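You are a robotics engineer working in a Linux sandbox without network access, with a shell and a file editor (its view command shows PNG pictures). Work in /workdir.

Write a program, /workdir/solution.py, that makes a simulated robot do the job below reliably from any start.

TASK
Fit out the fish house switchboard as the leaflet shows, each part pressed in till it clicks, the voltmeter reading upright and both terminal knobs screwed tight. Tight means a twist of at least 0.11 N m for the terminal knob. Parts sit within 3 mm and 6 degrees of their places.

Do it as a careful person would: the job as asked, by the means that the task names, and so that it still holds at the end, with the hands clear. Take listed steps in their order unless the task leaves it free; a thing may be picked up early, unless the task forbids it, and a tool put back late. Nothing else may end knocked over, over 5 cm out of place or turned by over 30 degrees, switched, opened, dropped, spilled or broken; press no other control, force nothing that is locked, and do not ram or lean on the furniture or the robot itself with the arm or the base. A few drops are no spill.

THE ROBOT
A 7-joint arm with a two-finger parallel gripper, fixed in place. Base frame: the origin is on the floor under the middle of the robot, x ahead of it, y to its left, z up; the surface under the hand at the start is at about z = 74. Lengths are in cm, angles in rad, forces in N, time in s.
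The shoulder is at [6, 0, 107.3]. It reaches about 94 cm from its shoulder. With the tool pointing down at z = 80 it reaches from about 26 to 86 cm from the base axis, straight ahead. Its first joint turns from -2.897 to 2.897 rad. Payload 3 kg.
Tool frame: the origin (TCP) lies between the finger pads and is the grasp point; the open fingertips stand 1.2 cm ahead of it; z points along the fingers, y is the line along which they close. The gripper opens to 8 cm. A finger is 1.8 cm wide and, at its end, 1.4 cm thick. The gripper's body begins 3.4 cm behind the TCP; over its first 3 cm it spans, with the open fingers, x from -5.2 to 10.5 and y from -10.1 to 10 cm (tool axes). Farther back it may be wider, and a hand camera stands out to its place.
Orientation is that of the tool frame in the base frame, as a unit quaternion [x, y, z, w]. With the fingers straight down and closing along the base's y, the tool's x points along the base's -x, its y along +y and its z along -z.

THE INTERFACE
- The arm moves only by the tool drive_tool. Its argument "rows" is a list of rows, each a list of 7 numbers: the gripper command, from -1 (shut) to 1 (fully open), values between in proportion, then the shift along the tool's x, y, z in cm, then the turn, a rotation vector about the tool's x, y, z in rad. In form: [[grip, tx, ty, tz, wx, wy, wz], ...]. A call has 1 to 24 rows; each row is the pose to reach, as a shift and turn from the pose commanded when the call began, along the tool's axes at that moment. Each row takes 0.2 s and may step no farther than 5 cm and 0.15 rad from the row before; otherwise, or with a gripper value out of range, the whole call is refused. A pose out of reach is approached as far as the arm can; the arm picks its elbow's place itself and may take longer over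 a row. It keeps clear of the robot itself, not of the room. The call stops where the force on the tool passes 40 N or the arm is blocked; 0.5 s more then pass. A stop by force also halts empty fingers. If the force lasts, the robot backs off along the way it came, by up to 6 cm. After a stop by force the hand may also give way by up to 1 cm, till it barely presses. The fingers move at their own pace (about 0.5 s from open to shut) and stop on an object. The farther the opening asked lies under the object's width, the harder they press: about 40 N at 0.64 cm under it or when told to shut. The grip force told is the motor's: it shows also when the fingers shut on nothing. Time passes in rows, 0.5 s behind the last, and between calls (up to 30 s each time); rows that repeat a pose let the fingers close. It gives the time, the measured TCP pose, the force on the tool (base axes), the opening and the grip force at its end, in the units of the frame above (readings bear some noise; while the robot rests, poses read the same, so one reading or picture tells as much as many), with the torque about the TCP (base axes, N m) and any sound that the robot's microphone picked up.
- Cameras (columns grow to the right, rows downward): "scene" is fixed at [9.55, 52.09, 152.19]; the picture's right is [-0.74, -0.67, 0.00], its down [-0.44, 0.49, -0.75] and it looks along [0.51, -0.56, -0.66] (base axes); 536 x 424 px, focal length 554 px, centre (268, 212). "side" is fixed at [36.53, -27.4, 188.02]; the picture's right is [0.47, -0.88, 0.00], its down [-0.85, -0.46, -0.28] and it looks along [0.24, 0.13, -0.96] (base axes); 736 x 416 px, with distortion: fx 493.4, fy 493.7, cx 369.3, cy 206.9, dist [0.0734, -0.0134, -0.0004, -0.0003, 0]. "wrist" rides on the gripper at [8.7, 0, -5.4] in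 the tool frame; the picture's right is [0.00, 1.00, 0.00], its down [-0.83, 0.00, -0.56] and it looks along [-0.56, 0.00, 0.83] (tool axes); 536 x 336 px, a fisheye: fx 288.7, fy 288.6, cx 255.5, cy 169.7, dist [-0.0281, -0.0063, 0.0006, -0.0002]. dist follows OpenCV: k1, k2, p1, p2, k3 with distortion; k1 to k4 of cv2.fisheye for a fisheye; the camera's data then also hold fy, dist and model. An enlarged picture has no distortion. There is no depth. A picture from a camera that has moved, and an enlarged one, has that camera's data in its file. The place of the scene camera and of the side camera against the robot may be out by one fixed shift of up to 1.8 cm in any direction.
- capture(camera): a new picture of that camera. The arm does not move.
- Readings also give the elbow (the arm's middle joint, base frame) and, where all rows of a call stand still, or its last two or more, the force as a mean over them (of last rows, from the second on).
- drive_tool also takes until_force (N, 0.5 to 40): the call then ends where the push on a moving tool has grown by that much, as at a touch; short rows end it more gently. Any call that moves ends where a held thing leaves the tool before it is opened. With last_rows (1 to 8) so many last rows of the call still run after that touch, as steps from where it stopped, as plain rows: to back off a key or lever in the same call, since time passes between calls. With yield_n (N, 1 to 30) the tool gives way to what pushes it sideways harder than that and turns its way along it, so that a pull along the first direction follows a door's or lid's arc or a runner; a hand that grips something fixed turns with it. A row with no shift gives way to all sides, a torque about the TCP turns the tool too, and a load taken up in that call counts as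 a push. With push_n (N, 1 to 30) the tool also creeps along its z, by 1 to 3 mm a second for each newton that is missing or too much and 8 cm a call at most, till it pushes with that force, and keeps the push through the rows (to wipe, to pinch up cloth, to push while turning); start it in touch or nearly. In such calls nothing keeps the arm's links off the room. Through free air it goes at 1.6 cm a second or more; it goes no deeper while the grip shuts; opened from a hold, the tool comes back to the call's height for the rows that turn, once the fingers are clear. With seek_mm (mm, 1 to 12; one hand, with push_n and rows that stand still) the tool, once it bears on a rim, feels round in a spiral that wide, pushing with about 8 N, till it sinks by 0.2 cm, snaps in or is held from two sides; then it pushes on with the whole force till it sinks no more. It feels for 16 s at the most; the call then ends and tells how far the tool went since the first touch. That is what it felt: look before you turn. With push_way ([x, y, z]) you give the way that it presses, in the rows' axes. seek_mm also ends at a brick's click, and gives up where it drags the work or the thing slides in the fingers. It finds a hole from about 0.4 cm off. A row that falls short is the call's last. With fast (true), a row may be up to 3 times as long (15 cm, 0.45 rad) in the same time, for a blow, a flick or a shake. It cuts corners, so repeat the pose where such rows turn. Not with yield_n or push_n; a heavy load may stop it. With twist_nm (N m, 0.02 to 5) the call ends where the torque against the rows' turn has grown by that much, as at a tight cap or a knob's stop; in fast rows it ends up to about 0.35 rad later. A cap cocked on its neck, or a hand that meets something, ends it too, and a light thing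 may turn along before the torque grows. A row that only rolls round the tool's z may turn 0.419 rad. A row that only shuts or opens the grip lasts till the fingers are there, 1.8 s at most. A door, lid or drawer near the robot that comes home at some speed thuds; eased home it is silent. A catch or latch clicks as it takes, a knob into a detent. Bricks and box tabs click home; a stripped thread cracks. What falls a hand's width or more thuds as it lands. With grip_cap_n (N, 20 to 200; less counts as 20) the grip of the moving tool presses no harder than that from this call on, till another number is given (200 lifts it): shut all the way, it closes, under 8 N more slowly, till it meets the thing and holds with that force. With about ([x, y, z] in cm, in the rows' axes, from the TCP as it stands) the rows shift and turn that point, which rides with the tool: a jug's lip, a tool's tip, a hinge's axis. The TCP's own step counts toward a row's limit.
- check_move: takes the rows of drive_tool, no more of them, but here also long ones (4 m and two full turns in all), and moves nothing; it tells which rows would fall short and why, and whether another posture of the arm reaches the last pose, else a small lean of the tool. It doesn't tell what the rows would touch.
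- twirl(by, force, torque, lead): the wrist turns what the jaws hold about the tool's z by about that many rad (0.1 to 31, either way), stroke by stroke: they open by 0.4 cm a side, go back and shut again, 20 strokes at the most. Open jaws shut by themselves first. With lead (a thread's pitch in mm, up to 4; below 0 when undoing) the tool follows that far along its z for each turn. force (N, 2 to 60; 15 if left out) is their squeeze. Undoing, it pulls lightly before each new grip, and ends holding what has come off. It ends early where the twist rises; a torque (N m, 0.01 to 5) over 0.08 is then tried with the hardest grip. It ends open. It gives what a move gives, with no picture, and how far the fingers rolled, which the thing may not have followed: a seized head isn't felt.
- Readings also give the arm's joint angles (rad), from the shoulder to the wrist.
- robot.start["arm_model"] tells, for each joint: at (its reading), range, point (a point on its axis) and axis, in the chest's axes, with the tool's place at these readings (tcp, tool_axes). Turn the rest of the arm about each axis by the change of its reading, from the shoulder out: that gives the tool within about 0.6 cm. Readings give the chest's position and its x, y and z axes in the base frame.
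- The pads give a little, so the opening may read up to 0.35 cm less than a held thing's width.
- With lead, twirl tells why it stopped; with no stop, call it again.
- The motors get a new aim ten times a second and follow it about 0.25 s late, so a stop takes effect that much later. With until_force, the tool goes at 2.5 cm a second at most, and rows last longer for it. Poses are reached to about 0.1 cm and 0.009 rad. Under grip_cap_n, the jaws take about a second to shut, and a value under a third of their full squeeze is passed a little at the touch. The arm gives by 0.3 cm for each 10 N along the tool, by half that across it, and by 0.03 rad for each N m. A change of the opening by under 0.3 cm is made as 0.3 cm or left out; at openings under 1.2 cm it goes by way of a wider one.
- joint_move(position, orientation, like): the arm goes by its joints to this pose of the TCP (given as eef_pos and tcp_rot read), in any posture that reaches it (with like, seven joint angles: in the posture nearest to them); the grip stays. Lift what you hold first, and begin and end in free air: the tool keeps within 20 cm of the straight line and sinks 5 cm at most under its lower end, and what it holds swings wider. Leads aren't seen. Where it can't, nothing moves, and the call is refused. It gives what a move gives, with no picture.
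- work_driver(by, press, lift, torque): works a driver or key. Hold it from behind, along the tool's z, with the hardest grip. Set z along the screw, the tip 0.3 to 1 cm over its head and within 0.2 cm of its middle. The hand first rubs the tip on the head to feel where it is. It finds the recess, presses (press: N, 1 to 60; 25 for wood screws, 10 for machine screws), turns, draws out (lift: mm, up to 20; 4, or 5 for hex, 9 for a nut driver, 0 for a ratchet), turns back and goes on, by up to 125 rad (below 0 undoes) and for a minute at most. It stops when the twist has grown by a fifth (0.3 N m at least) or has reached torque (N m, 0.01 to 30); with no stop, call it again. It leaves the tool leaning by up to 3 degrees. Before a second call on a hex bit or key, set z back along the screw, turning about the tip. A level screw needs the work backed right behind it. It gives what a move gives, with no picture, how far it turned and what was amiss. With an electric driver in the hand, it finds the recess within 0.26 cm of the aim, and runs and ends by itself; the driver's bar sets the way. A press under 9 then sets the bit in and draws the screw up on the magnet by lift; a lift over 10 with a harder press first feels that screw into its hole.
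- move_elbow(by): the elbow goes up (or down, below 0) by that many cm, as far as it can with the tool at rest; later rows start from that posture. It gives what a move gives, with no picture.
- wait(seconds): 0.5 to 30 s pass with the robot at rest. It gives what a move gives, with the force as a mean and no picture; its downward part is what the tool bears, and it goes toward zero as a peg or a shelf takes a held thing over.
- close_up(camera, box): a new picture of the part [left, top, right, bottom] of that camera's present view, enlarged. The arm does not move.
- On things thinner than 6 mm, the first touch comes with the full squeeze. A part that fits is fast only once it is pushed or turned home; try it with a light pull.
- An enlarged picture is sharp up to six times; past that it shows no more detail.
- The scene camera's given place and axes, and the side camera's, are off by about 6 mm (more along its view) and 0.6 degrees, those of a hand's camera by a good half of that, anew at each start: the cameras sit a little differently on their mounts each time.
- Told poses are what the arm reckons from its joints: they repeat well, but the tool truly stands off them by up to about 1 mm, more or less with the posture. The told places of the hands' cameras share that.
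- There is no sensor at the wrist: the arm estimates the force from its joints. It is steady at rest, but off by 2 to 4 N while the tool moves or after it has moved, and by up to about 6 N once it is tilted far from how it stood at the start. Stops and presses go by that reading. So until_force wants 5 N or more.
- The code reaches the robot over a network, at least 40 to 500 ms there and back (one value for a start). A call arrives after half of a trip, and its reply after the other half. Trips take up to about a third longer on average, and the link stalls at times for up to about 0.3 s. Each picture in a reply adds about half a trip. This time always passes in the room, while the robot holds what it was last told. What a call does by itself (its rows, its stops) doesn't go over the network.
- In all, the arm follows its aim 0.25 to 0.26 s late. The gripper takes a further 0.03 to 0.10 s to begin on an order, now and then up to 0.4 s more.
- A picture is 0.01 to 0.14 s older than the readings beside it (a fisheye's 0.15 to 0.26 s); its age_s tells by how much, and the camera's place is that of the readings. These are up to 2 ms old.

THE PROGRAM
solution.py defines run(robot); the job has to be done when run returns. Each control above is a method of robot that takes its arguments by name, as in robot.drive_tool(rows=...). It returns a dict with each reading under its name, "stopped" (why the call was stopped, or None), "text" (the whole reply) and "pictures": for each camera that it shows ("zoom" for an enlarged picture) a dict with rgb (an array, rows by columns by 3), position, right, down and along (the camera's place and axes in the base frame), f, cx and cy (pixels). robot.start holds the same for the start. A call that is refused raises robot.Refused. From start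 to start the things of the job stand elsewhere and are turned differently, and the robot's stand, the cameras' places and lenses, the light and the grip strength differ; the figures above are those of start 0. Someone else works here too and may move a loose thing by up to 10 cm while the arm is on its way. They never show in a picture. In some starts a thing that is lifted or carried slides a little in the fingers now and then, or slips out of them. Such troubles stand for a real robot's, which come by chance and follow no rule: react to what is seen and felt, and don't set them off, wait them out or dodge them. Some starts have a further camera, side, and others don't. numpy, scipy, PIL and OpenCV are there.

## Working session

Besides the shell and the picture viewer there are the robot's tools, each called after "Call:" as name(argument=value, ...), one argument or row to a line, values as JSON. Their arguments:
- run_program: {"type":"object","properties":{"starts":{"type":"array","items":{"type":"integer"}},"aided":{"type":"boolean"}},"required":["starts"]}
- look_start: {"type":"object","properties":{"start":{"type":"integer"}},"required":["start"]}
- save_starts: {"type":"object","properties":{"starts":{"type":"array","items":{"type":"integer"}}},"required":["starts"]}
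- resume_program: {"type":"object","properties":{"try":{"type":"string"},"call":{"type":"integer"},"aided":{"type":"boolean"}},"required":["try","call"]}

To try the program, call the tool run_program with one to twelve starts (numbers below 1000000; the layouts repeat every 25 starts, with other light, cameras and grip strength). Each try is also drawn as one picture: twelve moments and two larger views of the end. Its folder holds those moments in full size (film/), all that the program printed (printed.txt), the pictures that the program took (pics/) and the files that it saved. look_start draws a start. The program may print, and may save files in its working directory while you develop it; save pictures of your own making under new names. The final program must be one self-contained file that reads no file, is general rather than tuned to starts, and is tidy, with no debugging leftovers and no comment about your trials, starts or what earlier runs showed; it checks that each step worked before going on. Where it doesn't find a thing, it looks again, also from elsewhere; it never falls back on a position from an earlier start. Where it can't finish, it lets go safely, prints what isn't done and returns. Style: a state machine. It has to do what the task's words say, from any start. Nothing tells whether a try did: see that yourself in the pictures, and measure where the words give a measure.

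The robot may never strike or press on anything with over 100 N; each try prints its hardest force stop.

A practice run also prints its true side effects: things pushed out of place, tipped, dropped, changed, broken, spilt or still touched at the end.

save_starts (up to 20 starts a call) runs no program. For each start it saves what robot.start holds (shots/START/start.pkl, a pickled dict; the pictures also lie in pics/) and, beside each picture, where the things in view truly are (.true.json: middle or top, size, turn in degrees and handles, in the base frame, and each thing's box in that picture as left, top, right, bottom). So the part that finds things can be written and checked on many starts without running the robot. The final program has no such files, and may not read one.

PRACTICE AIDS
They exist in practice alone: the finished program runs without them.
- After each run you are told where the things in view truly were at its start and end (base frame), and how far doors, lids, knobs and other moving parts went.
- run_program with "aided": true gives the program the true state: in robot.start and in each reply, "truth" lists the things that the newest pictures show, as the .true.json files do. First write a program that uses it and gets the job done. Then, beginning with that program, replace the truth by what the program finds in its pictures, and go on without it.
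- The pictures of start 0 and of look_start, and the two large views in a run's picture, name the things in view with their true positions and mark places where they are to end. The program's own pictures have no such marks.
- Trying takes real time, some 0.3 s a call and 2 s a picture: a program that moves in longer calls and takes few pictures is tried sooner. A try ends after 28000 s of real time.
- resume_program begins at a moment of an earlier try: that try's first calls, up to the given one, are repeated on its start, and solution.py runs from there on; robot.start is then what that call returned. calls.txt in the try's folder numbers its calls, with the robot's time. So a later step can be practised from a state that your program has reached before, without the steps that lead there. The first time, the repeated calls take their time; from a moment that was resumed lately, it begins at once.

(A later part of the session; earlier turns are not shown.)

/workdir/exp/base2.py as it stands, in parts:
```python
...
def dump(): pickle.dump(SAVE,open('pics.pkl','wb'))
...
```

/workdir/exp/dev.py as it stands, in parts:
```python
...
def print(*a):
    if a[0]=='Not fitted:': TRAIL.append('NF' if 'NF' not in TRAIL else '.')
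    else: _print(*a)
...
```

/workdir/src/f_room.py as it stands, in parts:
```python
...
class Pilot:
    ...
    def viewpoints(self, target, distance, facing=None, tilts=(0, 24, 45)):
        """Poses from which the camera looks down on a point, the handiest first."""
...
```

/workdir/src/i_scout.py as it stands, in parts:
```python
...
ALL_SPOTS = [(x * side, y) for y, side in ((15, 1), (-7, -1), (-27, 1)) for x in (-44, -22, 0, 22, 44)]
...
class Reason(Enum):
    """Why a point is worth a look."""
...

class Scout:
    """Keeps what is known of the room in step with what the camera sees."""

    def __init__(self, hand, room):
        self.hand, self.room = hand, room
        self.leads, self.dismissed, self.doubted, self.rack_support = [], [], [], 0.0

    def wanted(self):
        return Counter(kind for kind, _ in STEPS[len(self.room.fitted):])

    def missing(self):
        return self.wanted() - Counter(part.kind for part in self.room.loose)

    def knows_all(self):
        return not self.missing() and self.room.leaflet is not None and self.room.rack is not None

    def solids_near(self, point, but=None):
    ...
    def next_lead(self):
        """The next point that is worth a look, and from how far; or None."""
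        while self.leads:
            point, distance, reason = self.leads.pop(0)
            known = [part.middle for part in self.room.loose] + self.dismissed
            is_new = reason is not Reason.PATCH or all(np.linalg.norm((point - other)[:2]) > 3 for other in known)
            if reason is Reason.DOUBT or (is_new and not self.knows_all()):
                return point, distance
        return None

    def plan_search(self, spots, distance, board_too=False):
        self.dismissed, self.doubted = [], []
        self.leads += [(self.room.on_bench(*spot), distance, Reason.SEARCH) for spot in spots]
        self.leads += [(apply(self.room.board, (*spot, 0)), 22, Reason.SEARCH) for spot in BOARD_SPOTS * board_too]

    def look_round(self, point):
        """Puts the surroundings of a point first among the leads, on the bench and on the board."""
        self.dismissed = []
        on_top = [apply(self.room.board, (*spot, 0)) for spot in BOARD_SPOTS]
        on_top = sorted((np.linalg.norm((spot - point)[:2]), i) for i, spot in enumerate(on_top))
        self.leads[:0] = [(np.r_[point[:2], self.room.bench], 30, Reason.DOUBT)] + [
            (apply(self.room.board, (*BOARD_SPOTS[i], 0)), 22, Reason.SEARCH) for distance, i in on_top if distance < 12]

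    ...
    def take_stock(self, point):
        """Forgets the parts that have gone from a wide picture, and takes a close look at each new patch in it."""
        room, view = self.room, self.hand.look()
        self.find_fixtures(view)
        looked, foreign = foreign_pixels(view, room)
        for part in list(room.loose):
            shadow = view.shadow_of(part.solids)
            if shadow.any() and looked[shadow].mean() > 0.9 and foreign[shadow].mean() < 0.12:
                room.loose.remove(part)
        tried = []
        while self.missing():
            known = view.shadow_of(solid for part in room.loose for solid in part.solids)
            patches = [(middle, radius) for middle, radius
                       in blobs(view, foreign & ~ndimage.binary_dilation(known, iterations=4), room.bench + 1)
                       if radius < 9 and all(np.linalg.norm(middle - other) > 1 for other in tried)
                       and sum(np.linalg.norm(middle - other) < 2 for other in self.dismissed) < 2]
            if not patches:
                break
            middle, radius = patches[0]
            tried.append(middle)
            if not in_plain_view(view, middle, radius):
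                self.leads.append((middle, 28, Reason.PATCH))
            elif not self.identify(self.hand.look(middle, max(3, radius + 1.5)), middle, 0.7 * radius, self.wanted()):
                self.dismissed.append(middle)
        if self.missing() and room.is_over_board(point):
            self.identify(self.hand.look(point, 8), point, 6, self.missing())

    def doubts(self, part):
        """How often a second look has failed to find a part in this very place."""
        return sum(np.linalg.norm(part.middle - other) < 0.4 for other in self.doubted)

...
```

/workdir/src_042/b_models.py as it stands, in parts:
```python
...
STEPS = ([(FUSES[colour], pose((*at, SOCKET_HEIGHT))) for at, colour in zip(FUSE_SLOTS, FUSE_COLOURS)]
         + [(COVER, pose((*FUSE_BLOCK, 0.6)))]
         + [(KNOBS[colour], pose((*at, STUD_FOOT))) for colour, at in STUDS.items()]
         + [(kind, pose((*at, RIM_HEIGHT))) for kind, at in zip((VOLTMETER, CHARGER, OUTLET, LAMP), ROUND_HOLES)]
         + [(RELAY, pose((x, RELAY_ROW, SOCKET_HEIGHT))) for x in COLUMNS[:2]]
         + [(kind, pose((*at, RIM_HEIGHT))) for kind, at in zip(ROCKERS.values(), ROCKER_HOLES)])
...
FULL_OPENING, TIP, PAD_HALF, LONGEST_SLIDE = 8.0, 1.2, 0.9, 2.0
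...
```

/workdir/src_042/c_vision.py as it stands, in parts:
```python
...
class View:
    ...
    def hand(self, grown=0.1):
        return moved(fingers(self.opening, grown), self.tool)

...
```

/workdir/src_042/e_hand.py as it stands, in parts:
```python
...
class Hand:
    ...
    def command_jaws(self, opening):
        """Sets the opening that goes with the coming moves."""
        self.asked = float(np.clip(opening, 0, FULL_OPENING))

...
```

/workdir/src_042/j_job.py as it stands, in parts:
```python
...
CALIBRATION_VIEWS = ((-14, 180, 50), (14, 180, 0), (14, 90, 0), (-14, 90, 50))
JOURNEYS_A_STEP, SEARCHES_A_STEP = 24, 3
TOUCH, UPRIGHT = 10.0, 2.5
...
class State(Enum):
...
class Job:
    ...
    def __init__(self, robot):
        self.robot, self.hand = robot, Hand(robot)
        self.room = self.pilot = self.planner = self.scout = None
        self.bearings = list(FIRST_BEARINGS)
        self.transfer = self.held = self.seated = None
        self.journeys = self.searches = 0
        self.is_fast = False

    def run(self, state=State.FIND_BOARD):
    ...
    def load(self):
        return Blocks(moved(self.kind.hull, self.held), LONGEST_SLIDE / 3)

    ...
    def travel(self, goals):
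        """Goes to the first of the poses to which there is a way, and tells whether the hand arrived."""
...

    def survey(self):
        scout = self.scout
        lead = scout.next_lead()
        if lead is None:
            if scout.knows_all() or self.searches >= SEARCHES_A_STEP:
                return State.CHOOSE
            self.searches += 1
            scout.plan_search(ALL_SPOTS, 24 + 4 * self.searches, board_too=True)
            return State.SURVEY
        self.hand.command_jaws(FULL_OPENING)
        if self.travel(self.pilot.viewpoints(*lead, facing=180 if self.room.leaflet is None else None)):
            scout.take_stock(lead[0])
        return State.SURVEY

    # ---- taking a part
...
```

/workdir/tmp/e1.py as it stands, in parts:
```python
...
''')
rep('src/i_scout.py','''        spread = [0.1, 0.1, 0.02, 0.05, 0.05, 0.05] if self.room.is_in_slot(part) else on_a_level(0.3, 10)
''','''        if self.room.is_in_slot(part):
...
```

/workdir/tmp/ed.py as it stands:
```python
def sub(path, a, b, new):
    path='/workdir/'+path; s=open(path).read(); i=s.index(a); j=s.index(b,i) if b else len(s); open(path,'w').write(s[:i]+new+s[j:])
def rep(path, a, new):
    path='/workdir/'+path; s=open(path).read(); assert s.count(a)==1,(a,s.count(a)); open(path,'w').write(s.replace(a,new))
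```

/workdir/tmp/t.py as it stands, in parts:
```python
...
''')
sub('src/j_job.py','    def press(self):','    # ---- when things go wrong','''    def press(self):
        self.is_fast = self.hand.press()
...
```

```bash
cd /workdir && ls runs | tail -12; wc -l runs/043_*/log.txt; cat tmp/lg.sh; cat exp/drop2.py; sh tmp/lg.sh 043_start57 800 1000 170 | head -120
```

```text
042_start120
042_start121
042_start122
042_start123
043_start51
043_start53
043_start54
043_start57
043_start60
043_start62
043_start66
043_start69
   1473 runs/043_start51/log.txt
   1897 runs/043_start53/log.txt
   5278 runs/043_start54/log.txt
  29596 runs/043_start57/log.txt
   1777 runs/043_start60/log.txt
   2265 runs/043_start62/log.txt
   1985 runs/043_start66/log.txt
   3063 runs/043_start69/log.txt
  47334 total
# lg.sh RUN from to : log lines between two call numbers
d=$(ls -d /workdir/runs/*$1 | tail -1)
awk -v a=$2 -v b=$3 '{ if (match($0,/ c[0-9]+ /)) c=substr($0,RSTART+2,RLENGTH-3)+0 } c>=a && c<=b' $d/log.txt | grep -v "^[A-Z_]* c[0-9]* t" | sed 's/  */ /g; s/stopped in row//; s/(the readings are.*//' | cut -c1-${4:-190}

# ---- practice only: open the jaws right over the seat, and twist round parts
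DROP=0.6; DROPPED=set(); RNG=[None]
_align=Job.align
def align_(j):
    hand,t=j.hand,j.transfer; key=len(j.room.fitted)+SKIPPED[0]; rng=RNG[0]
    if key in DROPPED or rng.random()>DROP:
        out=_align(j)
        if out is State.INSERT and j.kind.is_round and j.kind.repeat and ('tw',key) not in DROPPED:
            DROPPED.add(('tw',key)); a=rng.choice([-1,1])*rng.uniform(4,20); TRAIL.append('TW%.0f'%a)
            j.seated=about(j.seated,apply(j.held,(0,0,0)),[0,0,0,0,0,np.radians(a)])
        return out
    DROPPED.add(key)
    hand.move(raised(hand.aim,rng.uniform(-1.6,2)))
    hand.set_jaws(min(8,t.grasp.opening)); j.held=None
    log('  DROP c%d'%DEV['calls'],j.kind.name,hand.pose[:3,3],hand.reply.get('heard','')); TRAIL.append('D%d'%DEV['calls'])
    return State.RECOVER
Job.align=align_
SKIPPED=[0]
_run=Job.run
def jrun(j,state=State.FIND_BOARD):
    RNG[0]=np.random.default_rng(int(abs(j.hand.joints@[1e5,2e5,3e5,4e5,5e5,6e5,7e5]))+int(j.robot.start['pictures']['wrist']['rgb'].sum()))
    while True:
        _run(j,state)
        if j.room is None or len(j.room.fitted)>=len(STEPS) or SKIPPED[0]>=3: break
        TRAIL[:]=[t for t in TRAIL if t not in('NF','.')]+['SKIP:'+STEPS[len(j.room.fitted)][0].name]
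        del STEPS[len(j.room.fitted)]; SKIPPED[0]+=1; globals()["STOP_AFTER"]-=1; j.journeys=j.searches=0; j.scout.leads=[]; state=State.CHOOSE
Job.run=jrun
 c800 t1380 rows 1 at [69.85 3.68 85.89] err [-0.04 -0.05 0.03] 0.2 F [ 0. 1.1 -2.7] w 3.46 
 c801 t1381 swing at [69.78 3.79 85.89] err [ 0.04 -0.01 0.03] q [ 0.1 0.6 0. 1.9 -0. 0.7 -2.3] dq 0.01 w 3.46 
 c802 t1382 rows 1 at [69.81 3.82 84.33] err [0.07 0.02 0.01] 0.2 F [ 1.6 -0.1 -0.5] w 3.46 
 c804 look v171 [69.72 3.8 81.15] 4.462194143441984
 in hand [-0.09 -0.05 0.11] [ 0.58 0.69 -0.02] 0.97
 board fit [0.01 0.04 0. ] 0.01 0.90 len 52 [63.94 -1.96 78.18]
 c805 t1386 rows 9 at [69.82 3.72 81.92] err [ 0.04 -0. -0.01] 0.3 F [-0.3 -0.2 -1.1] w 3.46 
 c806 t1387 rows 3 at [69.82 3.72 81.24] err [ 0.04 -0. -0.03] 0.3 F [-0.6 1. -1.2] w 3.46 
 c807 t1388 rows 3 at [69.84 3.7 80.65] err [ 0.07 -0.04 0.06] 0.4 F [ 2. 0.3 -1.6] w 3.46 
 c808 t1389 rows 2 at [69.83 3.7 80.05] err [ 0.03 -0.04 0.05] 0.3 F [ 2.7 -1.4 -0.9] w 3.46 
 probe -> True [0.02 0.05 0.22]
 c810 look v172 [69.73 3.81 79.5 ] 3.4621941434419834
 c811 t1392 rows 2 at [69.87 3.72 80.05] err [ 0.05 -0.03 0.05] 0.3 F [ 0.4 -0.7 -0.3] w 3.46 
 c813 look v173 [69.73 3.81 79.5 ] 3.4621941434419834
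 c814 t1394 rows 2 at [69.91 3.71 80.01] err [0.05 0. 0.56] 0.3 F [-3.7 -0.4 8.9] w 3.46 M [ 0.18 0.05 -0.01] 
 c815 t1395 rows 2 at [69.91 3.7 79.99] err [0.15 0. 0.98] 0.5 F [-4.7 -0.6 18. ] w 3.46 M [ 0.24 0.08 -0.01] 
 c816 t1396 rows 2 at [69.92 3.68 79.87] err [ 0.29 -0. 1.23] 0.5 F [-3.3 -0.2 20.4] w 3.46 M [ 0.32 -0.1 0. ] snap 
 c817 t1397 rows 1 at [69.92 3.68 79.87] err [0. 0. 0.] 0.4 F [-0.4 -0.1 -0.9] w 3.46 
 c818 t1398 rows 1 at [69.93 3.68 79.88] err [0.01 0. 0.01] 0.3 F [-0.5 -1.7 -1.2] w 4.46 
 c819 t1399 rows 1 at [69.8 3.66 82.35] err [-0.12 -0.02 -0.02] 0.2 F [ 2.3 0.2 -1.7] w 4.46 
 press -> CHECK
 >> 8 power outlet [73.78 34.34 75.77] sl0 y2 -> board [69.73 -1.89 78.36] tilt -0 width 3.6
 c820 t1401 rows 1 at [69.96 3.66 82.49] err [ 0.04 -0.02 0.07] 0.2 F [ 1.1 0.1 -1.6] w 4.85 
 c821 t1403 swing at [73.81 34.34 82.43] err [0.03 0. 0.01] q [ 0.5 1. 0. 1.2 -0. 1. -2.2] dq 0.01 w 4.85 
 c822 t1404 rows 1 at [73.84 34.35 80.46] err [0.06 0.01 0.04] 0.2 F [ 0.5 -0.1 -1.7] w 4.85 
 c824 look v174 [73.78 34.34 75.77] 3.9621941434419834
 look_again power outlet [73.78 34.34 75.77] sl0 y2 -> power outlet [73.84 34.36 75.77] sl0 y0 0.98
 c825 t1406 rows 1 at [73.84 34.35 80.45] err [ 0. -0.01 0.03] 0.1 F [ 1.2 -0.5 -2. ] w 4.85 
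 c826 t1408 rows 3u at [73.83 34.3 77.9 ] err [-0.01 -0.06 -0.02] 0.2 F [ 1.7 -1.2 -2.6] w 4.85 
 c827 t1409 rows 1 at [73.83 34.3 77.91] err [-0.01 -0.06 -0.01] 0.2 F [ 1.8 -1.2 -2.7] w 3.43 
 c828 t1410 rows 2 at [73.84 34.4 83.78] err [ 0. 0.04 -0.01] 0.2 F [ 0.7 -1.4 -0.8] w 3.43 
 c829 t1411 rows 1 at [73.82 34.39 85.78] err [-0.02 0.03 -0.01] 0.2 F [ 1.9 -1.1 -2.6] w 3.43 
 c830 t1414 swing at [69.76 -1.78 85.8 ] err [0.02 0.14 0.01] q [-0. 0.5 -0. 1.9 0. 0.7 -1.9] dq 0.02 w 3.43 
 c831 t1415 rows 1 at [69.73 -1.89 84.25] err [-0.01 0.03 -0.05] 0.1 F [ 0.5 0.6 -1.1] w 3.43 
 c832 t1416 rows 1 at [69.72 -1.89 85.2 ] err [-0.02 0.03 -0.04] 0.1 F [ 1. 0.3 -2.2] w 3.43 
 c833 t1417 rows 1 at [69.72 -1.89 85.3 ] err [-0.02 0.03 0.06] 0.1 F [ 1. -0.4 -2. ] w 4.95 
 DROP c833 power outlet [69.72 -1.89 85.3 ] 
 c834 t1418 rows 1 at [69.72 -1.89 85.29] err [ 0. 0. -0.01] 0.0 F [ 1.2 -0.6 -2. ] w 7.99 
 c835 t1420 swing at [67.05 3.12 95.65] err [0.02 0.02 0.06] q [ 0.1 0.3 -0. 2.1 -0.6 0.7 -1.5] dq 0.01 w 7.99 
 c837 look v175
 c838 t1423 swing at [65.76 2.99 91.78] err [ 0.01 -0.03 0. ] q [ 0.1 0.3 -0. 2.1 -0.7 0.7 -1.4] dq 0.02 w 7.99 
 c840 look v176
 c841 look v177 [74.67 0.97 74.97] 3
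 recognise at [74.67 0.97 74.97] -> None
 c842 look v178 [68.43 -2. 78.16] 8
 recognise at [68.43 -2. 78.16] -> None
 c843 t1433 swing at [65. 12.5 91.8] err [ 0.02 -0.03 0.03] q [ 0.3 0.3 0. 2.1 -0.7 0.7 -1.4] dq 0.01 w 7.99 
 c845 look v179
 c846 look v180 [74.64 -1.8 74.97] 3
 recognise at [74.64 -1.8 74.97] -> None
 c847 look v181 [68.42 8. 78.15] 8
 recognise at [68.42 8. 78.15] -> None
 c848 t1438 swing at [66.56 -6.68 91.86] err [-0.01 -0.06 0.07] q [-0. 0.3 -0. 2.1 -0.6 0.7 -1.4] dq 0.00 w 7.99 
 c850 look v182
 c851 look v183 [ 68.44 -12. 78.17] 8
 recognise at [ 68.44 -12. 78.17] -> None
 c852 t1443 swing at [56.79 3.01 91.8 ] err [ 0.02 -0.02 -0. ] q [ 0.1 0.1 0.1 2.4 -0.8 0.6 -1.3] dq 0.07 w 7.99 
 c854 look v184
 c855 look v185 [76.25 0.05 74.97] 4.418148113480889
 recognise at [76.25 0.05 74.97] -> None
 c856 look v186 [59.43 -2. 78.19] 8
 recognise at [59.43 -2. 78.19] -> None
 c857 t1452 swing at [ 78.01 -11.34 94.57] err [ 0.03 0.02 -0.02] q [-0.1 0.5 0. 1.7 -0.4 0.6 -2.2] dq 0.02 w 7.99 
 c859 look v187
 c860 look v188 [ 74.28 -15.21 74.97] 3
 recognise at [ 74.28 -15.21 74.97] -> None
 c861 t1457 swing at [ 55.43 -23.61 94.59] err [-0.05 -0.05 -0. ] q [-0.4 0.1 -0. 2.4 -0.7 0.4 -2. ] dq 0.02 w 7.99 
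 c863 look v189
 c864 look v190 [ 54.91 -28.98 75.76] 9
 rack fit [-0.09 -0.01 -0.01] 0.55 0.87 len 65 [ 54.82 -28.99 75.75]
 c865 t1460 swing at [ 76.17 -10.34 94.63] err [ 0.02 -0. 0.04] q [-0.1 0.5 0. 1.8 -0.5 0.5 -2.2] dq 0.01 w 7.99 
 c867 look v191
 c868 look v192 [ 74.11 -12.47 74.97] 3
 recognise at [ 74.11 -12.47 74.97] -> None
 c869 look v193 [76.89 -6.97 74.97] 4.206987929271907
 recognise at [76.89 -6.97 74.97] -> None
 c870 t1466 swing at [ 55.39 -21.73 94.59] err [ 0. -0.04 -0. ] q [-0.4 0.1 -0. 2.4 -0.7 0.3 -2. ] dq 0.04 w 7.99 
 c872 look v194
 c873 look v195 [ 54.91 -28.98 75.76] 9
 rack fit [-0.07 -0.01 -0.01] 0.54 0.88 len 65 [ 54.84 -28.99 75.75]
 c874 t1469 swing at [ 55.62 -24.29 94.6 ] err [ 0.03 -0.05 0.01] q [-0.4 0.1 -0.1 2.4 -0.7 0.4 -2. ] dq 0.05 w 7.99 
 c876 look v196
 c877 look v197 [ 54.91 -28.98 75.76] 9
 rack fit [-0.08 0. -0.01] 0.54 0.86 len 65 [ 54.83 -28.97 75.75]
 c878 t1472 swing at [73.7 -8.92 94.61] err [0.01 0.03 0.02] q [-0.1 0.4 0. 1.9 -0.5 0.5 -2.2] dq 0.01 w 7.99 
 c880 look v198
 c881 look v199 [ 74.09 -15.57 74.97] 3
 recognise at [ 74.09 -15.57 74.97] -> None
 c882 t1476 swing at [ 55.5 -23.49 94.57] err [-0.03 0. -0.02] q [-0.4 0.1 -0. 2.4 -0.7 0.4 -2. ] dq 0.02 w 7.99 
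 c884 look v200
 c885 look v201 [ 54.91 -28.98 75.76] 9
 rack fit [-0.09 -0.01 -0.02] 0.55 0.87 len 65 [ 54.82 -28.99 75.74]
 c886 t1480 swing at [74.95 -9.41 94.61] err [0.03 0.02 0.02] q [-0.1 0.5 -0. 1.9 -0.5 0.5 -2.2] dq 0.01 w 7.99 
 c888 look v202
 c889 t1483 swing at [ 55.51 -23.62 94.6 ] err [-0.02 -0.02 0.01] q [-0.4 0.1 -0. 2.4 -0.7 0.3 -2. ] dq 0.04 w 7.99 
 c891 look v203
 c892 look v204 [ 54.91 -28.98 75.76] 9
 rack fit [-0.06 0.02 -0.01] 0.54 0.87 len 65 [ 54.85 -28.96 75.75]
 c893 t1488 swing at [75.21 -9.58 94.65] err [-0.06 -0.12 0.06] q [-0.1 0.5 -0. 1.9 -0.5 0.5 -2.2] dq 0.01 w 7.99 
 c895 look v205
 c896 look v206 [76.8 -7.69 74.97] 3.9613843731849983
 recognise at [76.8 -7.69 74.97] -> None
 c897 t1492 swing at [74.78 -9.43 94.56] err [ 0.03 0.03 -0.03] q [-0.1 0.4 -0. 1.9 -0.5 0.5 -2.2] dq 0.01 w 7.99 
 c899 look v207
 c900 t1495 swing at [ 55.47 -23.82 94.58] err [-0.07 -0.06 -0.01] q [-0.4 0.1 -0. 2.4 -0.7 0.3 -2. ] dq 0.03 w 7.99 
 c902 look v208
 c903 look v209 [ 54.91 -28.98 75.76] 9
 rack fit [-0.07 -0.01 -0.01] 0.55 0.87 len 65 [ 54.84 -28.98 75.75]
 c904 t1499 swing at [74.92 -9.4 94.55] err [ 0.01 0.05 -0.04] q [-0.1 0.5 -0. 1.9 -0.5 0.5 -2.2] dq 0.01 w 7.99 
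 c906 look v210
 c907 look v211 [77.55 -0.46 74.97] 3.6670757490678114
 recognise at [77.55 -0.46 74.97] -> None
 c908 t1503 swing at [ 55.44 -23.65 94.59] err [-0.06 -0.01 -0. ] q [-0.4 0.1 -0. 2.4 -0.7 0.3 -2. ] dq 0.04 w 7.99 
 c910 look v212
 c911 look v213 [ 54.91 -28.98 75.76] 9
 rack fit [-0.08 -0.02 -0.01] 0.55 0.87 len 65 [ 54.83 -29. 75.75]
 c912 t1507 swing at [74.86 -9.51 94.6 ] err [-0.06 -0.08 0.01] q [-0.1 0.5 -0. 1.9 -0.5 0.5 -2.2] dq 0.01 w 7.99 
 c914 look v214
 c915 t1511 swing at [ 55.53 -23.38 94.61] err [0.03 0.04 0.02] q [-0.4 0.1 -0. 2.4 -0.7 0.4 -2. ] dq 0.03 w 7.99 
 c917 look v215
```

```bash
cd /workdir && cat tmp/lib.py tmp/lean.py tmp/rec.py tmp/pvs.py tmp/tumb.py tmp/tfp.py
```

```text
import pickle,sys,glob,time,json
sys.path.insert(0,'/workdir/tmp')
from mont import mont
from truths import truth
for f in sorted(glob.glob('/workdir/src/*.py')): exec(compile(open(f).read(),f,'exec'))
np.set_printoptions(precision=2,suppress=True,linewidth=200)
PAL={'wood':(90,130,170),'red':(0,0,255),'orange':(0,128,255),'yellow':(0,255,255),'green':(0,200,0),'blue':(255,0,0),'dark':(0,0,0),'pale':(255,255,255)}
def toneimg(t): return (t@np.array([PAL[k] for k in TONES])).astype(np.uint8)
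def draw(view,solids,T,im=None,col=(0,255,0),sp=0.1):
    im=view.raw[:,:,::-1].copy() if im is None else im
    P,_,_=outline(solids,apply(inverse(T),view.eye),sp)
    for q in view.project(apply(T,P)):
        if np.abs(q).max()<2000: cv2.circle(im,tuple((q*16).astype(int)),8,col,-1,cv2.LINE_AA,4)
    return im
def mkview(rec,lens):
    name,raw,f,centre,told,opening=rec[:6]
    v=View(dict(rgb=raw,f=f,cx=centre[0]+.5,cy=centre[1]+.5,right=told[:3,0],down=told[:3,1],along=told[:3,2],position=told[:3,3]),lens,opening); v.name=name; return v
def load(path):
    D=pickle.load(open(path,'rb')); L=Lens(D['seating'],D['gains']); D['lens']=L; D['V']=[mkview(r,L) for r in D['views']]; return D
def loadrun(d,name='survey.pkl'):
    D=pickle.load(open(f'{d}/{name}','rb')); L=Lens(D['seating'],D['gains']); D['lens']=L
    files=sorted(glob.glob(f'{d}/pics/*zoom*.png'),key=lambda f:int(f.split('/')[-1].split('_')[0])); assert len(files)==len(D['views']),(len(files),len(D['views']))
    D['V']=[mkview((r[0],cv2.imread(f)[:,:,::-1].copy(),*r[2:]),L) for r,f in zip(D['views'],files)]
    D['room']=Room(D['board'],D['leaflet'],D['rack']); return D
class Rb: Refused=Exception
def state(path):
    class U(pickle.Unpickler):
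        def persistent_load(s,p): return KINDS[p[1]] if p[0]=='kind' else None if p[0]=='robot' else globals()[p[1]]
    j=U(open(path,'rb')).load()[0]
    if j.planner: j.planner.__dict__.setdefault('tried',[])
    return j
def state_at(d,call,kind='choose'):
    return state([f for f in sorted(glob.glob(d+'/st_*'+kind+'.pkl')) if int(f.split('st_')[-1][:4])<=call][-1])
def picfiles(d): return sorted(glob.glob(f'{d}/pics/*zoom*.png'),key=lambda f:int(f.split('/')[-1].split('_')[0]))
def runview(d,n):
    V=pickle.load(open(d+'/views.pkl','rb')); r=V[n]; F=picfiles(d)
    return mkview((r[0],cv2.imread(F[n+len(F)-len(V)])[:,:,::-1].copy(),*r[2:6]),Lens(r[6],r[7]))
def sheet(ims,cols=4,w=380,out='/workdir/tmp/a.png'):
    ims=[cv2.resize(i,(w,w*i.shape[0]//i.shape[1]),interpolation=cv2.INTER_AREA) for i in ims]; ims+=[ims[0]*0]*(-len(ims)%cols)
    cv2.imwrite(out,np.vstack([np.hstack(ims[i:i+cols]) for i in range(0,len(ims),cols)]))
def rundir(a): return sorted(glob.glob('/workdir/runs/*'+a))[-1] if '_' in a else sorted(glob.glob('/workdir/runs/*_start'+a))[-1]
import os
_F=int(os.environ.get('FIRST',0)); STEPS[:]=STEPS[_F:]+STEPS[:_F]
from lib import *
import re
def case(run,v):
    d=rundir(run); L=open(d+'/log.txt').read()
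    m=re.search(r'c(\d+) look v%d \[(.*?)\] (\S+)'%v,L); c=int(m[1]); p=np.array(m[2].split(),float); h=float(m[3])
    j=state_at(d,c,"*"); j.room.loose=[q for q in j.room.loose if not j.room.is_over_board(q.middle)]; return runview(d,v),j,p,h
if __name__=='__main__':
  ims=[]
  for v in (177,197,224,264):
    V,j,p,h=case('036_start54',v); room=j.room; others=j.scout.solids_near(p); reach=0.7*(h-1.5)
    higher=[s for s in others if s.points[:,2].max()>room.bench+0.7]
    G=sorted(rough_matches(V,COVER,p,reach,room.bench,higher),key=lambda m:-m.score)[:4]
    for m in G:
        im=draw(V,COVER.solids,m.pose,col=(0,0,255))
        T,s=settle(V,COVER,m.pose,[0.6,0.6,0.8,0.3,0.3,0.2],1.0,others); P=Part(COVER,T)
        print(v,'%.1f %.2f sl%.0f -> sl%.0f s%.2f'%(m.score,m.share,Part(COVER,m.pose).slant,P.slant,s),P.middle,P.floor, room.bears(Part(COVER,m.pose)))
        ims.append(draw(V,COVER.solids,T,im))
  sheet(ims,8,190)
# rec.py RUN v v ... : recognise anew in logged close views
from lean import *
ims=[]
for a in sys.argv[1:]:
  r,ns=a.split(':')
  for v in map(int,ns.split(',')):
    V,j,p,h=case(r,v); room=j.room; kinds=j.scout.missing() or j.scout.wanted()
    t=time.time(); part=recognise(V,room,p,6 if h==8 else max(1.5,0.7*(h-1.5)),kinds,j.scout.solids_near(p)); im=V.raw[:,:,::-1].copy()
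    print(r,v,[k.name for k in kinds][:3],None if part is None else (part.kind.name,part.middle,round(part.slant),round(part.floor,2)),'%.1fs'%(time.time()-t))
    if part: draw(V,part.kind.solids,part.pose,im)
    cv2.putText(im,str(v),(5,30),0,1,(0,255,255),2); ims.append(im)
sheet(ims,min(4,len(ims)),380)
from lib import *
ims=[]
for a in sys.argv[1:]:
    r,ns=a.split(':')
    for n in map(int,ns.split(',')):
        im=runview(rundir(r),n).raw[:,:,::-1].copy(); cv2.putText(im,'%s:%d'%(r[-2:],n),(5,30),0,1,(0,255,255),2); ims.append(im)
sheet(ims,min(4,len(ims)),380 if len(ims)>2 else 536)
from lib import *
import re
C=[('041_start51',723,1320,VOLTMETER,(69.7,19.0,79.5)),('041_start51',1334,1972,CHARGER,(69.2,14,79.5)),('041_start51',2420,3000,ROCKERS['red'],(57.7,8.1,79.1)),
('041_start53',415,831,VOLTMETER,(69.3,24.2,79.5)),('041_start53',896,1347,OUTLET,(69.7,12.5,79.5)),('041_start54',829,1500,ROCKERS['red'],(57.2,-24.6,79.5)),('041_start57',826,1241,LAMP,(68.5,.8,80.3))]
def cases(n=4,only=None):
    for k,(r,a,b,kind,tr) in enumerate(C):
        if only and k not in only: continue
        d=rundir(r); L=open(d+'/log.txt').read(); got=[]
        drop=[int(m[1]) for m in re.finditer(r'DROP c(\d+) '+kind.name,L)]
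        a=drop[-1] if drop else a
        for m in re.finditer(r'c(\d+) look v(\d+) \[(.*?)\] 8\n',L):
            c=int(m[1]); p=np.array(m[3].split(),float)
            if a<=c<=a+420 and np.abs((p-tr)[:2]).max()<6.5: got.append((c,int(m[2]),p))
        for c,v,p in got[:n]:
            j=state_at(d,c,"*"); room=j.room; room.loose=[q for q in room.loose if not room.is_over_board(q.middle)]
            room.open_seats=lambda k,room=room:[room.board@s for o,s in STEPS if o.family==k.family and not any(np.linalg.norm((f.pose-room.board@s)[:3,3])<1 for f in room.fitted)]
            yield k,v,runview(d,v),j,p,kind,np.array(tr)
if __name__=='__main__':
    ims=[]
    for k,v,V,j,p,kind,tr in cases(only=[int(a) for a in sys.argv[1:]]):
        t=time.time(); part=recognise(V,j.room,p,6,[kind],j.scout.solids_near(p)); im=V.raw[:,:,::-1].copy()
        print(k,v,kind.name,'off',(p-tr)[:2],None if part is None else (part.middle-tr,round(part.slant)),'%.1f'%(time.time()-t))
        im=draw(V,kind.solids,part.pose,im) if part else im
        q=np.clip(V.project(tr).astype(int),90,446); ims.append(im[q[1]-90:q[1]+90,q[0]-90:q[0]+90])
    sheet(ims,8,180)
# false positives: every board look of 041 with every kind that isn't fitted yet
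from lib import *
import re
from multiprocessing import Pool
def one(a):
    r,c,v,p=a; d=rundir(r); j=state_at(d,c,'*'); room=j.room; room.loose=[q for q in room.loose if not room.is_over_board(q.middle)]; V=runview(d,v); out=[]
    room.open_seats=lambda k:[room.board@s for o,s in STEPS if o.family==k.family and not any(np.linalg.norm((f.pose-room.board@s)[:3,3])<1 for f in room.fitted)]
    left=[k for k,s in STEPS if not any(np.linalg.norm((f.pose-room.board@s)[:3,3])<1 and f.kind.family==k.family for f in room.fitted)]
    for kind in [k for k in dict.fromkeys(left) if not (k.family=='fuse' and any(f.kind is COVER for f in room.fitted))]:
        P=recognise(V,room,p,6,[kind],j.scout.solids_near(p))
        if P:
            im=draw(V,kind.solids,P.pose); q=np.clip(V.project(P.middle).astype(int),90,446); im=im[q[1]-90:q[1]+90,q[0]-90:q[0]+90].copy()
            cv2.putText(im,'%s %s v%d'%(kind.name,r[-2:],v),(2,14),0,.5,(0,255,255),1)
            out.append(('%s v%d %s z%.1f sl%.0f;'%(r[-2:],v,kind.name,P.middle[2],P.slant),im))
    return out
A=[]
for r in sys.argv[1:]:
    L=open(rundir(r)+'/log.txt').read(); seen=set()
    for m in re.finditer(r'c(\d+) look v(\d+) \[(.*?)\] 8\n',L):
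        c=int(m[1]); p=np.array(m[3].split(),float); n=L.count('\nCHECK',0,m.start()); key=(tuple(p.round()),n//4)
        if key not in seen: seen.add(key); A.append((r,c,int(m[2]),p))
print(len(A),flush=True)
R=[x for o in Pool(2).map(one,A,1) for x in o]
print(*[t for t,_ in R])
sheet([im for _,im in R],10,150)
```

```bash
cd /workdir/tmp && ls ../runs/043_start57 | head -5; ls -la ../runs/043_start57/views.pkl; ls ../runs/043_start57/pics | wc -l; python - <<'E'
import pickle
V=pickle.load(open('../runs/043_start57/views.pkl','rb')); print(len(V))
E
ls ../runs/043_start57/pics | sort -n | sed -n '1,8p'; ls ../runs/043_start57/pics | grep zoom | grep png | wc -l
```

```text
calls.txt
film
film.png
log.txt
pics
-rw-r--r-- 1 agent agent 2547750 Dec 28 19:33 ../runs/043_start57/views.pkl
21680
10837
000_scene.json
000_scene.png
000_side.json
000_side.png
000_wrist.json
000_wrist.png
003_zoom.json
003_zoom.png
10837
```

```bash
cd /workdir/runs/043_start57 && python - <<'E'
import pickle,glob,os
V=pickle.load(open('views.pkl','rb')); print(len(V))
F=sorted(glob.glob('pics/*zoom*.png'),key=lambda f:int(f.split('/')[-1].split('_')[0]))
print(len(F))
keep=400
for f in F[keep:]:
    os.remove(f); os.remove(f[:-4]+'.json')
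pickle.dump(V[:keep],open('views.pkl','wb'))
for f in glob.glob('st_*.pkl'):
    if int(f.split('_')[1])>1400: os.remove(f)
E
head -5000 log.txt > l2 && mv l2 log.txt; du -sh .; cd /workdir/tmp; FIRST=3 python pvs.py 043_start57:175,176,177,178,187,188,189,191,192,194,202,203
```

```text
10837
10837
174M	.
```

View /workdir/tmp/a.png

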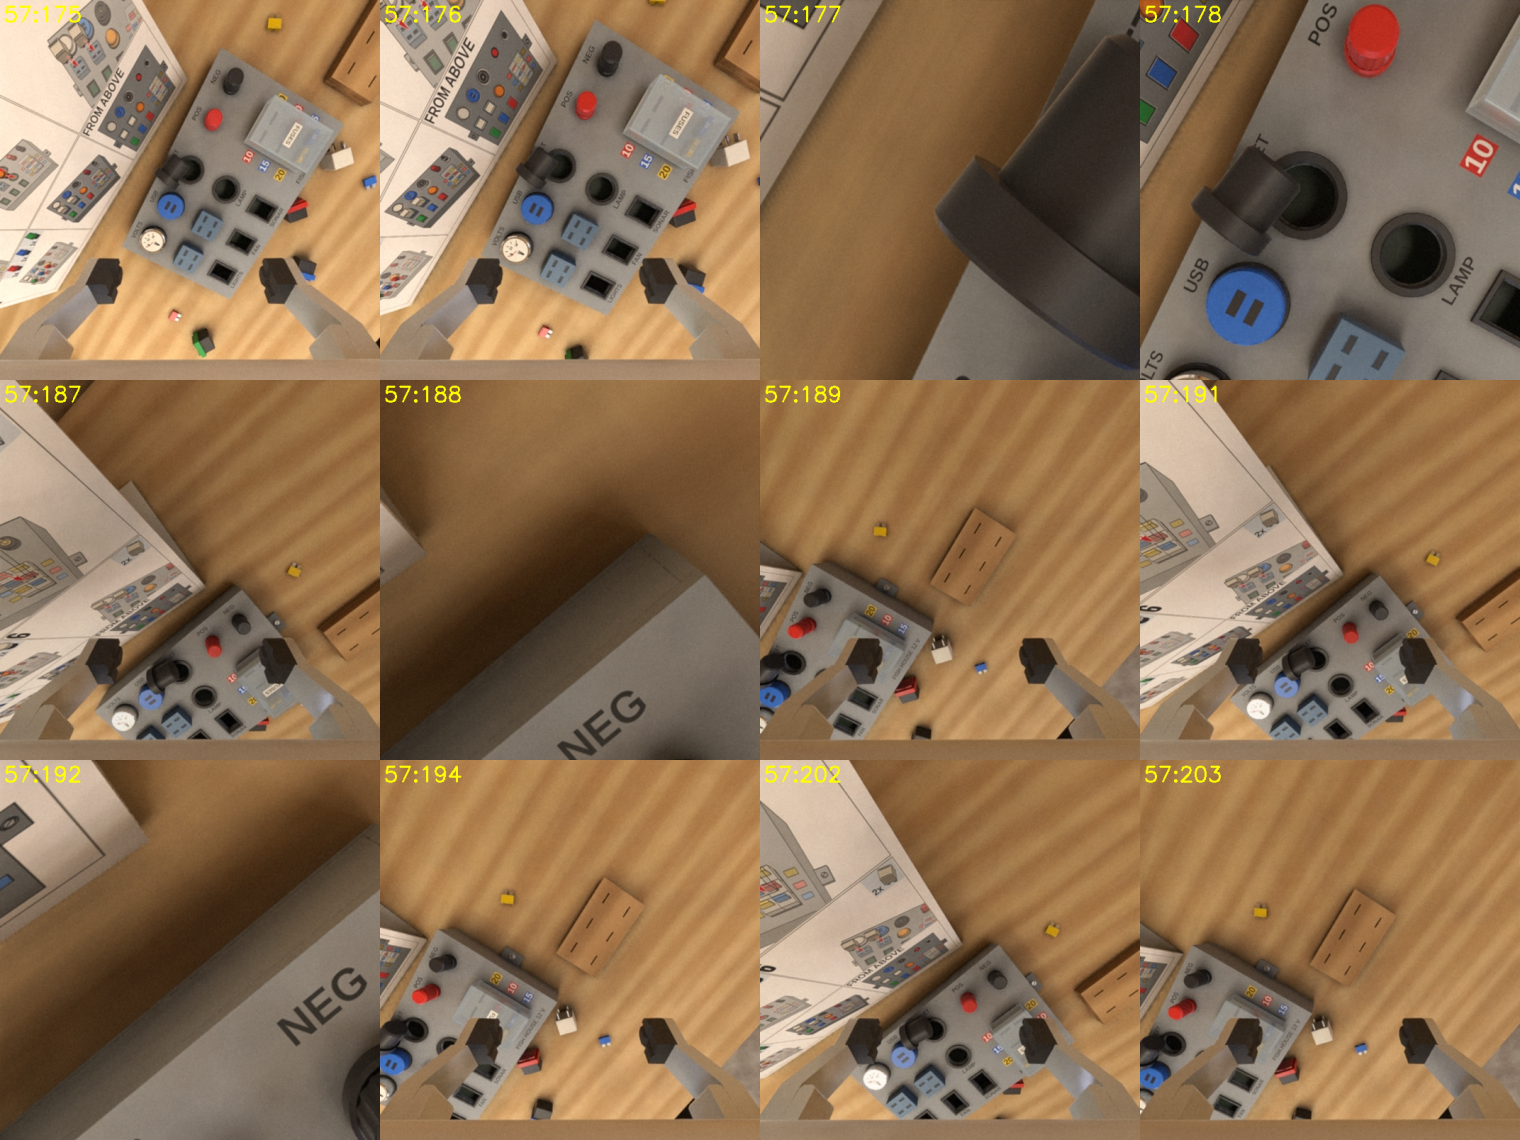

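```bash
cd /workdir/tmp && python - <<'E'
from ed import sub, rep
rep('src/i_scout.py',"""        self.leads, self.dismissed, self.doubted, self.rack_support = [], [], [], 0.0
""","""        self.leads, self.followed, self.dismissed, self.doubted = [], [], [], []
        self.rack_support = 0.0
""")
rep('src/i_scout.py',"""            known = [part.middle for part in self.room.loose] + self.dismissed
            is_new = reason is not Reason.PATCH or all(np.linalg.norm((point - other)[:2]) > 3 for other in known)
            if reason is Reason.DOUBT or (is_new and not self.knows_all()):
                return point, distance
""","""            known = [part.middle for part in self.room.loose] + self.dismissed
            is_new = reason is not Reason.PATCH or (not count_near(point, known, 3) and count_near(point, self.followed, 4) < 2)
            if reason is Reason.DOUBT or (is_new and not self.knows_all()):
                self.followed += [point] * (reason is Reason.PATCH)
                return point, distance
""")
rep('src/i_scout.py',"""        self.dismissed, self.doubted = [], []
        self.leads +=""","""        self.followed, self.dismissed, self.doubted = [], [], []
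        self.leads +=""")
rep('src/i_scout.py',"""        self.dismissed = []
        on_top =""","""        self.followed, self.dismissed = [], []
        on_top =""")
rep('src/i_scout.py',"""class Scout:
""","""def count_near(point, others, distance):
    return sum(np.linalg.norm((point - other)[:2]) < distance for other in others)


class Scout:
""")
rep('src/i_scout.py',"""                       if radius < 9 and all(np.linalg.norm(middle - other) > 1 for other in tried)
                       and sum(np.linalg.norm(middle - other) < 2 for other in self.dismissed) < 2]""","""                       if radius < 9 and not count_near(middle, tried, 1) and count_near(middle, self.dismissed, 2) < 2]""")
rep('src/i_scout.py',"""        return sum(np.linalg.norm(part.middle - other) < 0.4 for other in self.doubted)""","""        return count_near(part.middle, self.doubted, 0.4)""")
rep('src/j_job.py',"JOURNEYS_A_STEP, SEARCHES_A_STEP = 24, 3","JOURNEYS_A_STEP, SEARCHES_A_STEP, LOOKS_A_STEP = 24, 3, 250")
rep('src/j_job.py',"""        self.journeys = self.searches = 0
        self.is_fast = False
""","""        self.journeys = self.searches = self.looks = 0
        self.is_fast = False
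""")
rep('src/j_job.py',"""            self.journeys = self.searches = 0
            self.planner.failed""","""            self.journeys = self.searches = self.looks = 0
            self.planner.failed""")
sub('src/j_job.py',"    def survey(self):","        self.hand.command_jaws(FULL_OPENING)\n        if self.travel(self.pilot.viewpoints(*lead","""    def survey(self):
        \"\"\"Follows one lead after another. It searches the whole bench for what is missing, the more if that is due.\"\"\"
        scout = self.scout
        lead = scout.next_lead()
        self.looks += 1
        if self.looks > LOOKS_A_STEP:
            return State.CHOOSE
        if lead is None:
            if scout.knows_all() or self.searches >= (1 if scout.knows_next() else SEARCHES_A_STEP):
                return State.CHOOSE
            self.searches += 1
            scout.plan_search(ALL_SPOTS, 24 + 4 * self.searches, board_too=True)
            return State.SURVEY
""")
rep('src/i_scout.py',"""    def knows_all(self):
        return not self.missing() and self.room.leaflet is not None and self.room.rack is not None
""","""    def knows_next(self):
        \"\"\"Whether all is found that the next step needs.\"\"\"
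        room = self.room
        due = [kind for kind, _ in STEPS[len(room.fitted):][:1]]
        return room.leaflet is not None and room.rack is not None and set(due) <= {part.kind for part in room.loose}

    def knows_all(self):
        return self.knows_next() and not self.missing()
""")
E
cat ed.py; sed -n '/def survey/,/taking a part/p' ../src/j_job.py; grep -n "class Kind" -B2 -A45 ../src/b_models.py; grep -n "EVIDENCE" -A22 ../src/c_vision.py | head -70
```

```text
def sub(path, a, b, new):
    path='/workdir/'+path; s=open(path).read(); i=s.index(a); j=s.index(b,i) if b else len(s); open(path,'w').write(s[:i]+new+s[j:])
def rep(path, a, new):
    path='/workdir/'+path; s=open(path).read(); assert s.count(a)==1,(a,s.count(a)); open(path,'w').write(s.replace(a,new))
    def survey(self):
        """Follows one lead after another. It searches the whole bench for what is missing, the more if that is due."""
        scout = self.scout
        lead = scout.next_lead()
        self.looks += 1
        if self.looks > LOOKS_A_STEP:
            return State.CHOOSE
        if lead is None:
            if scout.knows_all() or self.searches >= (1 if scout.knows_next() else SEARCHES_A_STEP):
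                return State.CHOOSE
            self.searches += 1
            scout.plan_search(ALL_SPOTS, 24 + 4 * self.searches, board_too=True)
            return State.SURVEY
        self.hand.command_jaws(FULL_OPENING)
        if self.travel(self.pilot.viewpoints(*lead, facing=180 if self.room.leaflet is None else None)):
            scout.take_stock(lead[0])
        return State.SURVEY

    # ---- taking a part
65-
66-@dataclass(eq=False)
67:class Kind:
68-    """A sort of part. Its frame lies in the face that it is seated on, z pointing out of the board.
69-
70-    It looks the same after a turn of `repeat` degrees. Over its seat, it begins to go in at the height
71-    `entry` and then sinks freely down to the height `catch`.
72-    """
73-    name: str
74-    family: str
75-    colour: str
76-    solids: list
77-    grips: list
78-    lying: list
79-    repeat: int
80-    entry: float
81-    catch: float
82-    points: np.ndarray = field(init=False)
83-    rests: list = field(init=False)
84-
85-    def __post_init__(self):
86-        self.points = np.vstack([solid.points for solid in self.solids if not solid.is_print])
87-        self.middle = (self.points.min(0) + self.points.max(0)) / 2
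88-        self.radius = np.linalg.norm(self.points - self.middle, axis=1).max()
89-        self.depth = -self.points[:, 2].min()
90-        self.top = self.points[:, 2].max()
91-        self.hull = [box(self.middle[:2], np.ptp(self.points, axis=0)[:2], -self.depth, self.top, "any")]
92-        self.is_round = self.family in ("round", "knob")
93-        self.rests = [self.settled(attitude) for attitude in [np.eye(4)] + self.lying]
94-
95-    def settled(self, attitude):
96-        """The pose in which the part, turned like that, rests on z = 0 with its middle over the origin."""
97-        shift = -apply(attitude, self.middle)
98-        shift[2] = -apply(attitude, self.points)[:, 2].min()
99-        return pose(shift) @ attitude
100-
101-
102-def blade(at, width, length, thickness):
103-    half, tip = width / 2, 0.12
104-    outline = [(-half, 0), (-half, tip - length), (tip - half, -length),
105-               (half - tip, -length), (half, tip - length), (half, 0)]
106-    return prism(outline, -thickness / 2, thickness / 2, "metal").moved(pose((*at, 0)) @ turn(X, 90))
107-
108-
109-def all_round(height, width):
110-    return [Grip(turn(Z, angle)[:3, 0], height, width) for angle in range(0, 180, 15)]
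111-
112-
47:EVIDENCE = {paint: np.array([tones.get(tone, -1) for tone in TONES], np.float32) for paint, tones in SHOWS.items()}
48-
49-
50-def tones_of(rgb):
51-    """Each tone's share of every pixel."""
52-    logs = np.log(rgb + 8.0, dtype=np.float32)
53-    traits = np.stack([logs[..., 0] - logs[..., 1], logs[..., 1] - logs[..., 2], logs[..., 1]], -1)
54-    shares = np.zeros((*rgb.shape[:-1], len(TONES)), np.float32)
55-    for tone, middle, spread in CLUSTERS:
56-        off = (((traits - np.float32(middle)) / np.float32(spread)) ** 2).sum(-1)
57-        shares[..., TONES.index(tone)] += (1 + off / 12) ** -7.5 / np.prod(spread)
58-    return shares / (shares.sum(-1, keepdims=True) + 1e-30)
59-
60-
61-def bench_balance(rgb):
62-    """The gains that bring the bench in this picture to WOOD."""
63-    pixels = rgb.reshape(-1, 3)[::7].astype(float) + 1
64-    warm = pixels[(pixels[:, 0] > 1.35 * pixels[:, 2]) & (pixels[:, 1] > 50)]
65-    return WOOD / np.median(warm if len(warm) > 100 else pixels, 0)
66-
67-
68-# ---------------------------------------------------------------- pictures
69-
--
192:    evidence = [np.ascontiguousarray(tones @ EVIDENCE[paint]) for paint in paints]
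193-    matches = []
194-    for attitude, pixels in zip(attitudes, flat):
195-        stencil = np.zeros((2 * size + 1,) * 2, np.uint8)
196-        for i in back_to_front(solids, apply(inverse(under @ attitude), view.eye)):
197-            fill(stencil, pixels[starts[i]:starts[i + 1]] + size, paints.index(solids[i].paint) + 1)
198-        borders = cv2.morphologyEx(stencil, cv2.MORPH_GRADIENT, cv2.getStructuringElement(cv2.MORPH_CROSS, (3, 3))) > 0
199-        scores, whole = cv2.matchTemplate(edges, borders.astype(np.float32), cv2.TM_CCORR), borders.sum() + 1
200-        for k, paint in enumerate(paints):
201-            mask = (stencil == k + 1).astype(np.float32)
202-            scores += cv2.matchTemplate(evidence[k], mask, cv2.TM_CCORR)
203:            whole += mask.sum() * EVIDENCE[paint].max()
204-        _, best, _, where = cv2.minMaxLoc(scores)
205-        shift = (np.array(where) - len(scores) // 2) * step
206-        matches.append(Match(best * step ** 2, best / whole, pose((*shift, 0)) @ under @ attitude))
207-    return matches
208-
209-
210-def best_of(matches):
211-    return max(matches, key=lambda match: match.score)
212-
213-
214-# ---------------------------------------------------------------- fine fit to edges
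215-
216-def outline(solids, eye, spacing, blockers=()):
217-    """Points on the edges that show from the eye, with outward normals and the paint inside them."""
218-    points, normals, owners = [], [], []
219-    for k, solid in enumerate(solids):
220-        facing = solid.normals @ eye > solid.offsets
221-        edges = solid.edges
222-        edges = edges[:len(edges) * facing[-1]] if solid.is_print else edges[facing[edges[:, 2]] != facing[edges[:, 3]]]
223-        first, run = solid.points[edges[:, 0]], solid.points[edges[:, 1]] - solid.points[edges[:, 0]]
224-        lengths = np.linalg.norm(run, axis=1)
225-        if lengths.sum() < spacing:
--
260:    fits = (tones_of(profile) * np.array([EVIDENCE[paint] for paint in paints])[:, None]).sum(2)
261-    drop = np.clip(fits[:, :-6] - fits[:, 6:], -0.2, 1)
262-    before, here, after = slope[:, 1:-3], slope[:, 2:-2], slope[:, 3:-1]
263-    steps = steps[3:-3]
264-    merit = np.minimum(here, 0.5) * (0.3 + drop) * np.exp(-0.5 * (steps / reach) ** 2)
265-    merit *= (here >= before) & (here >= after)
266-    rows, k = np.arange(len(pixels)), merit.argmax(1)
267-    a, b, c = before[rows, k], here[rows, k], after[rows, k]
268-    offsets = steps[k] + np.clip(0.5 * (a - c) / np.minimum(a - 2 * b + c, -1e-6), -0.5, 0.5)
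269-    return offsets, np.clip((b - 0.015) / 0.06, 0, 1) * (merit[rows, k] > 0)
270-
```

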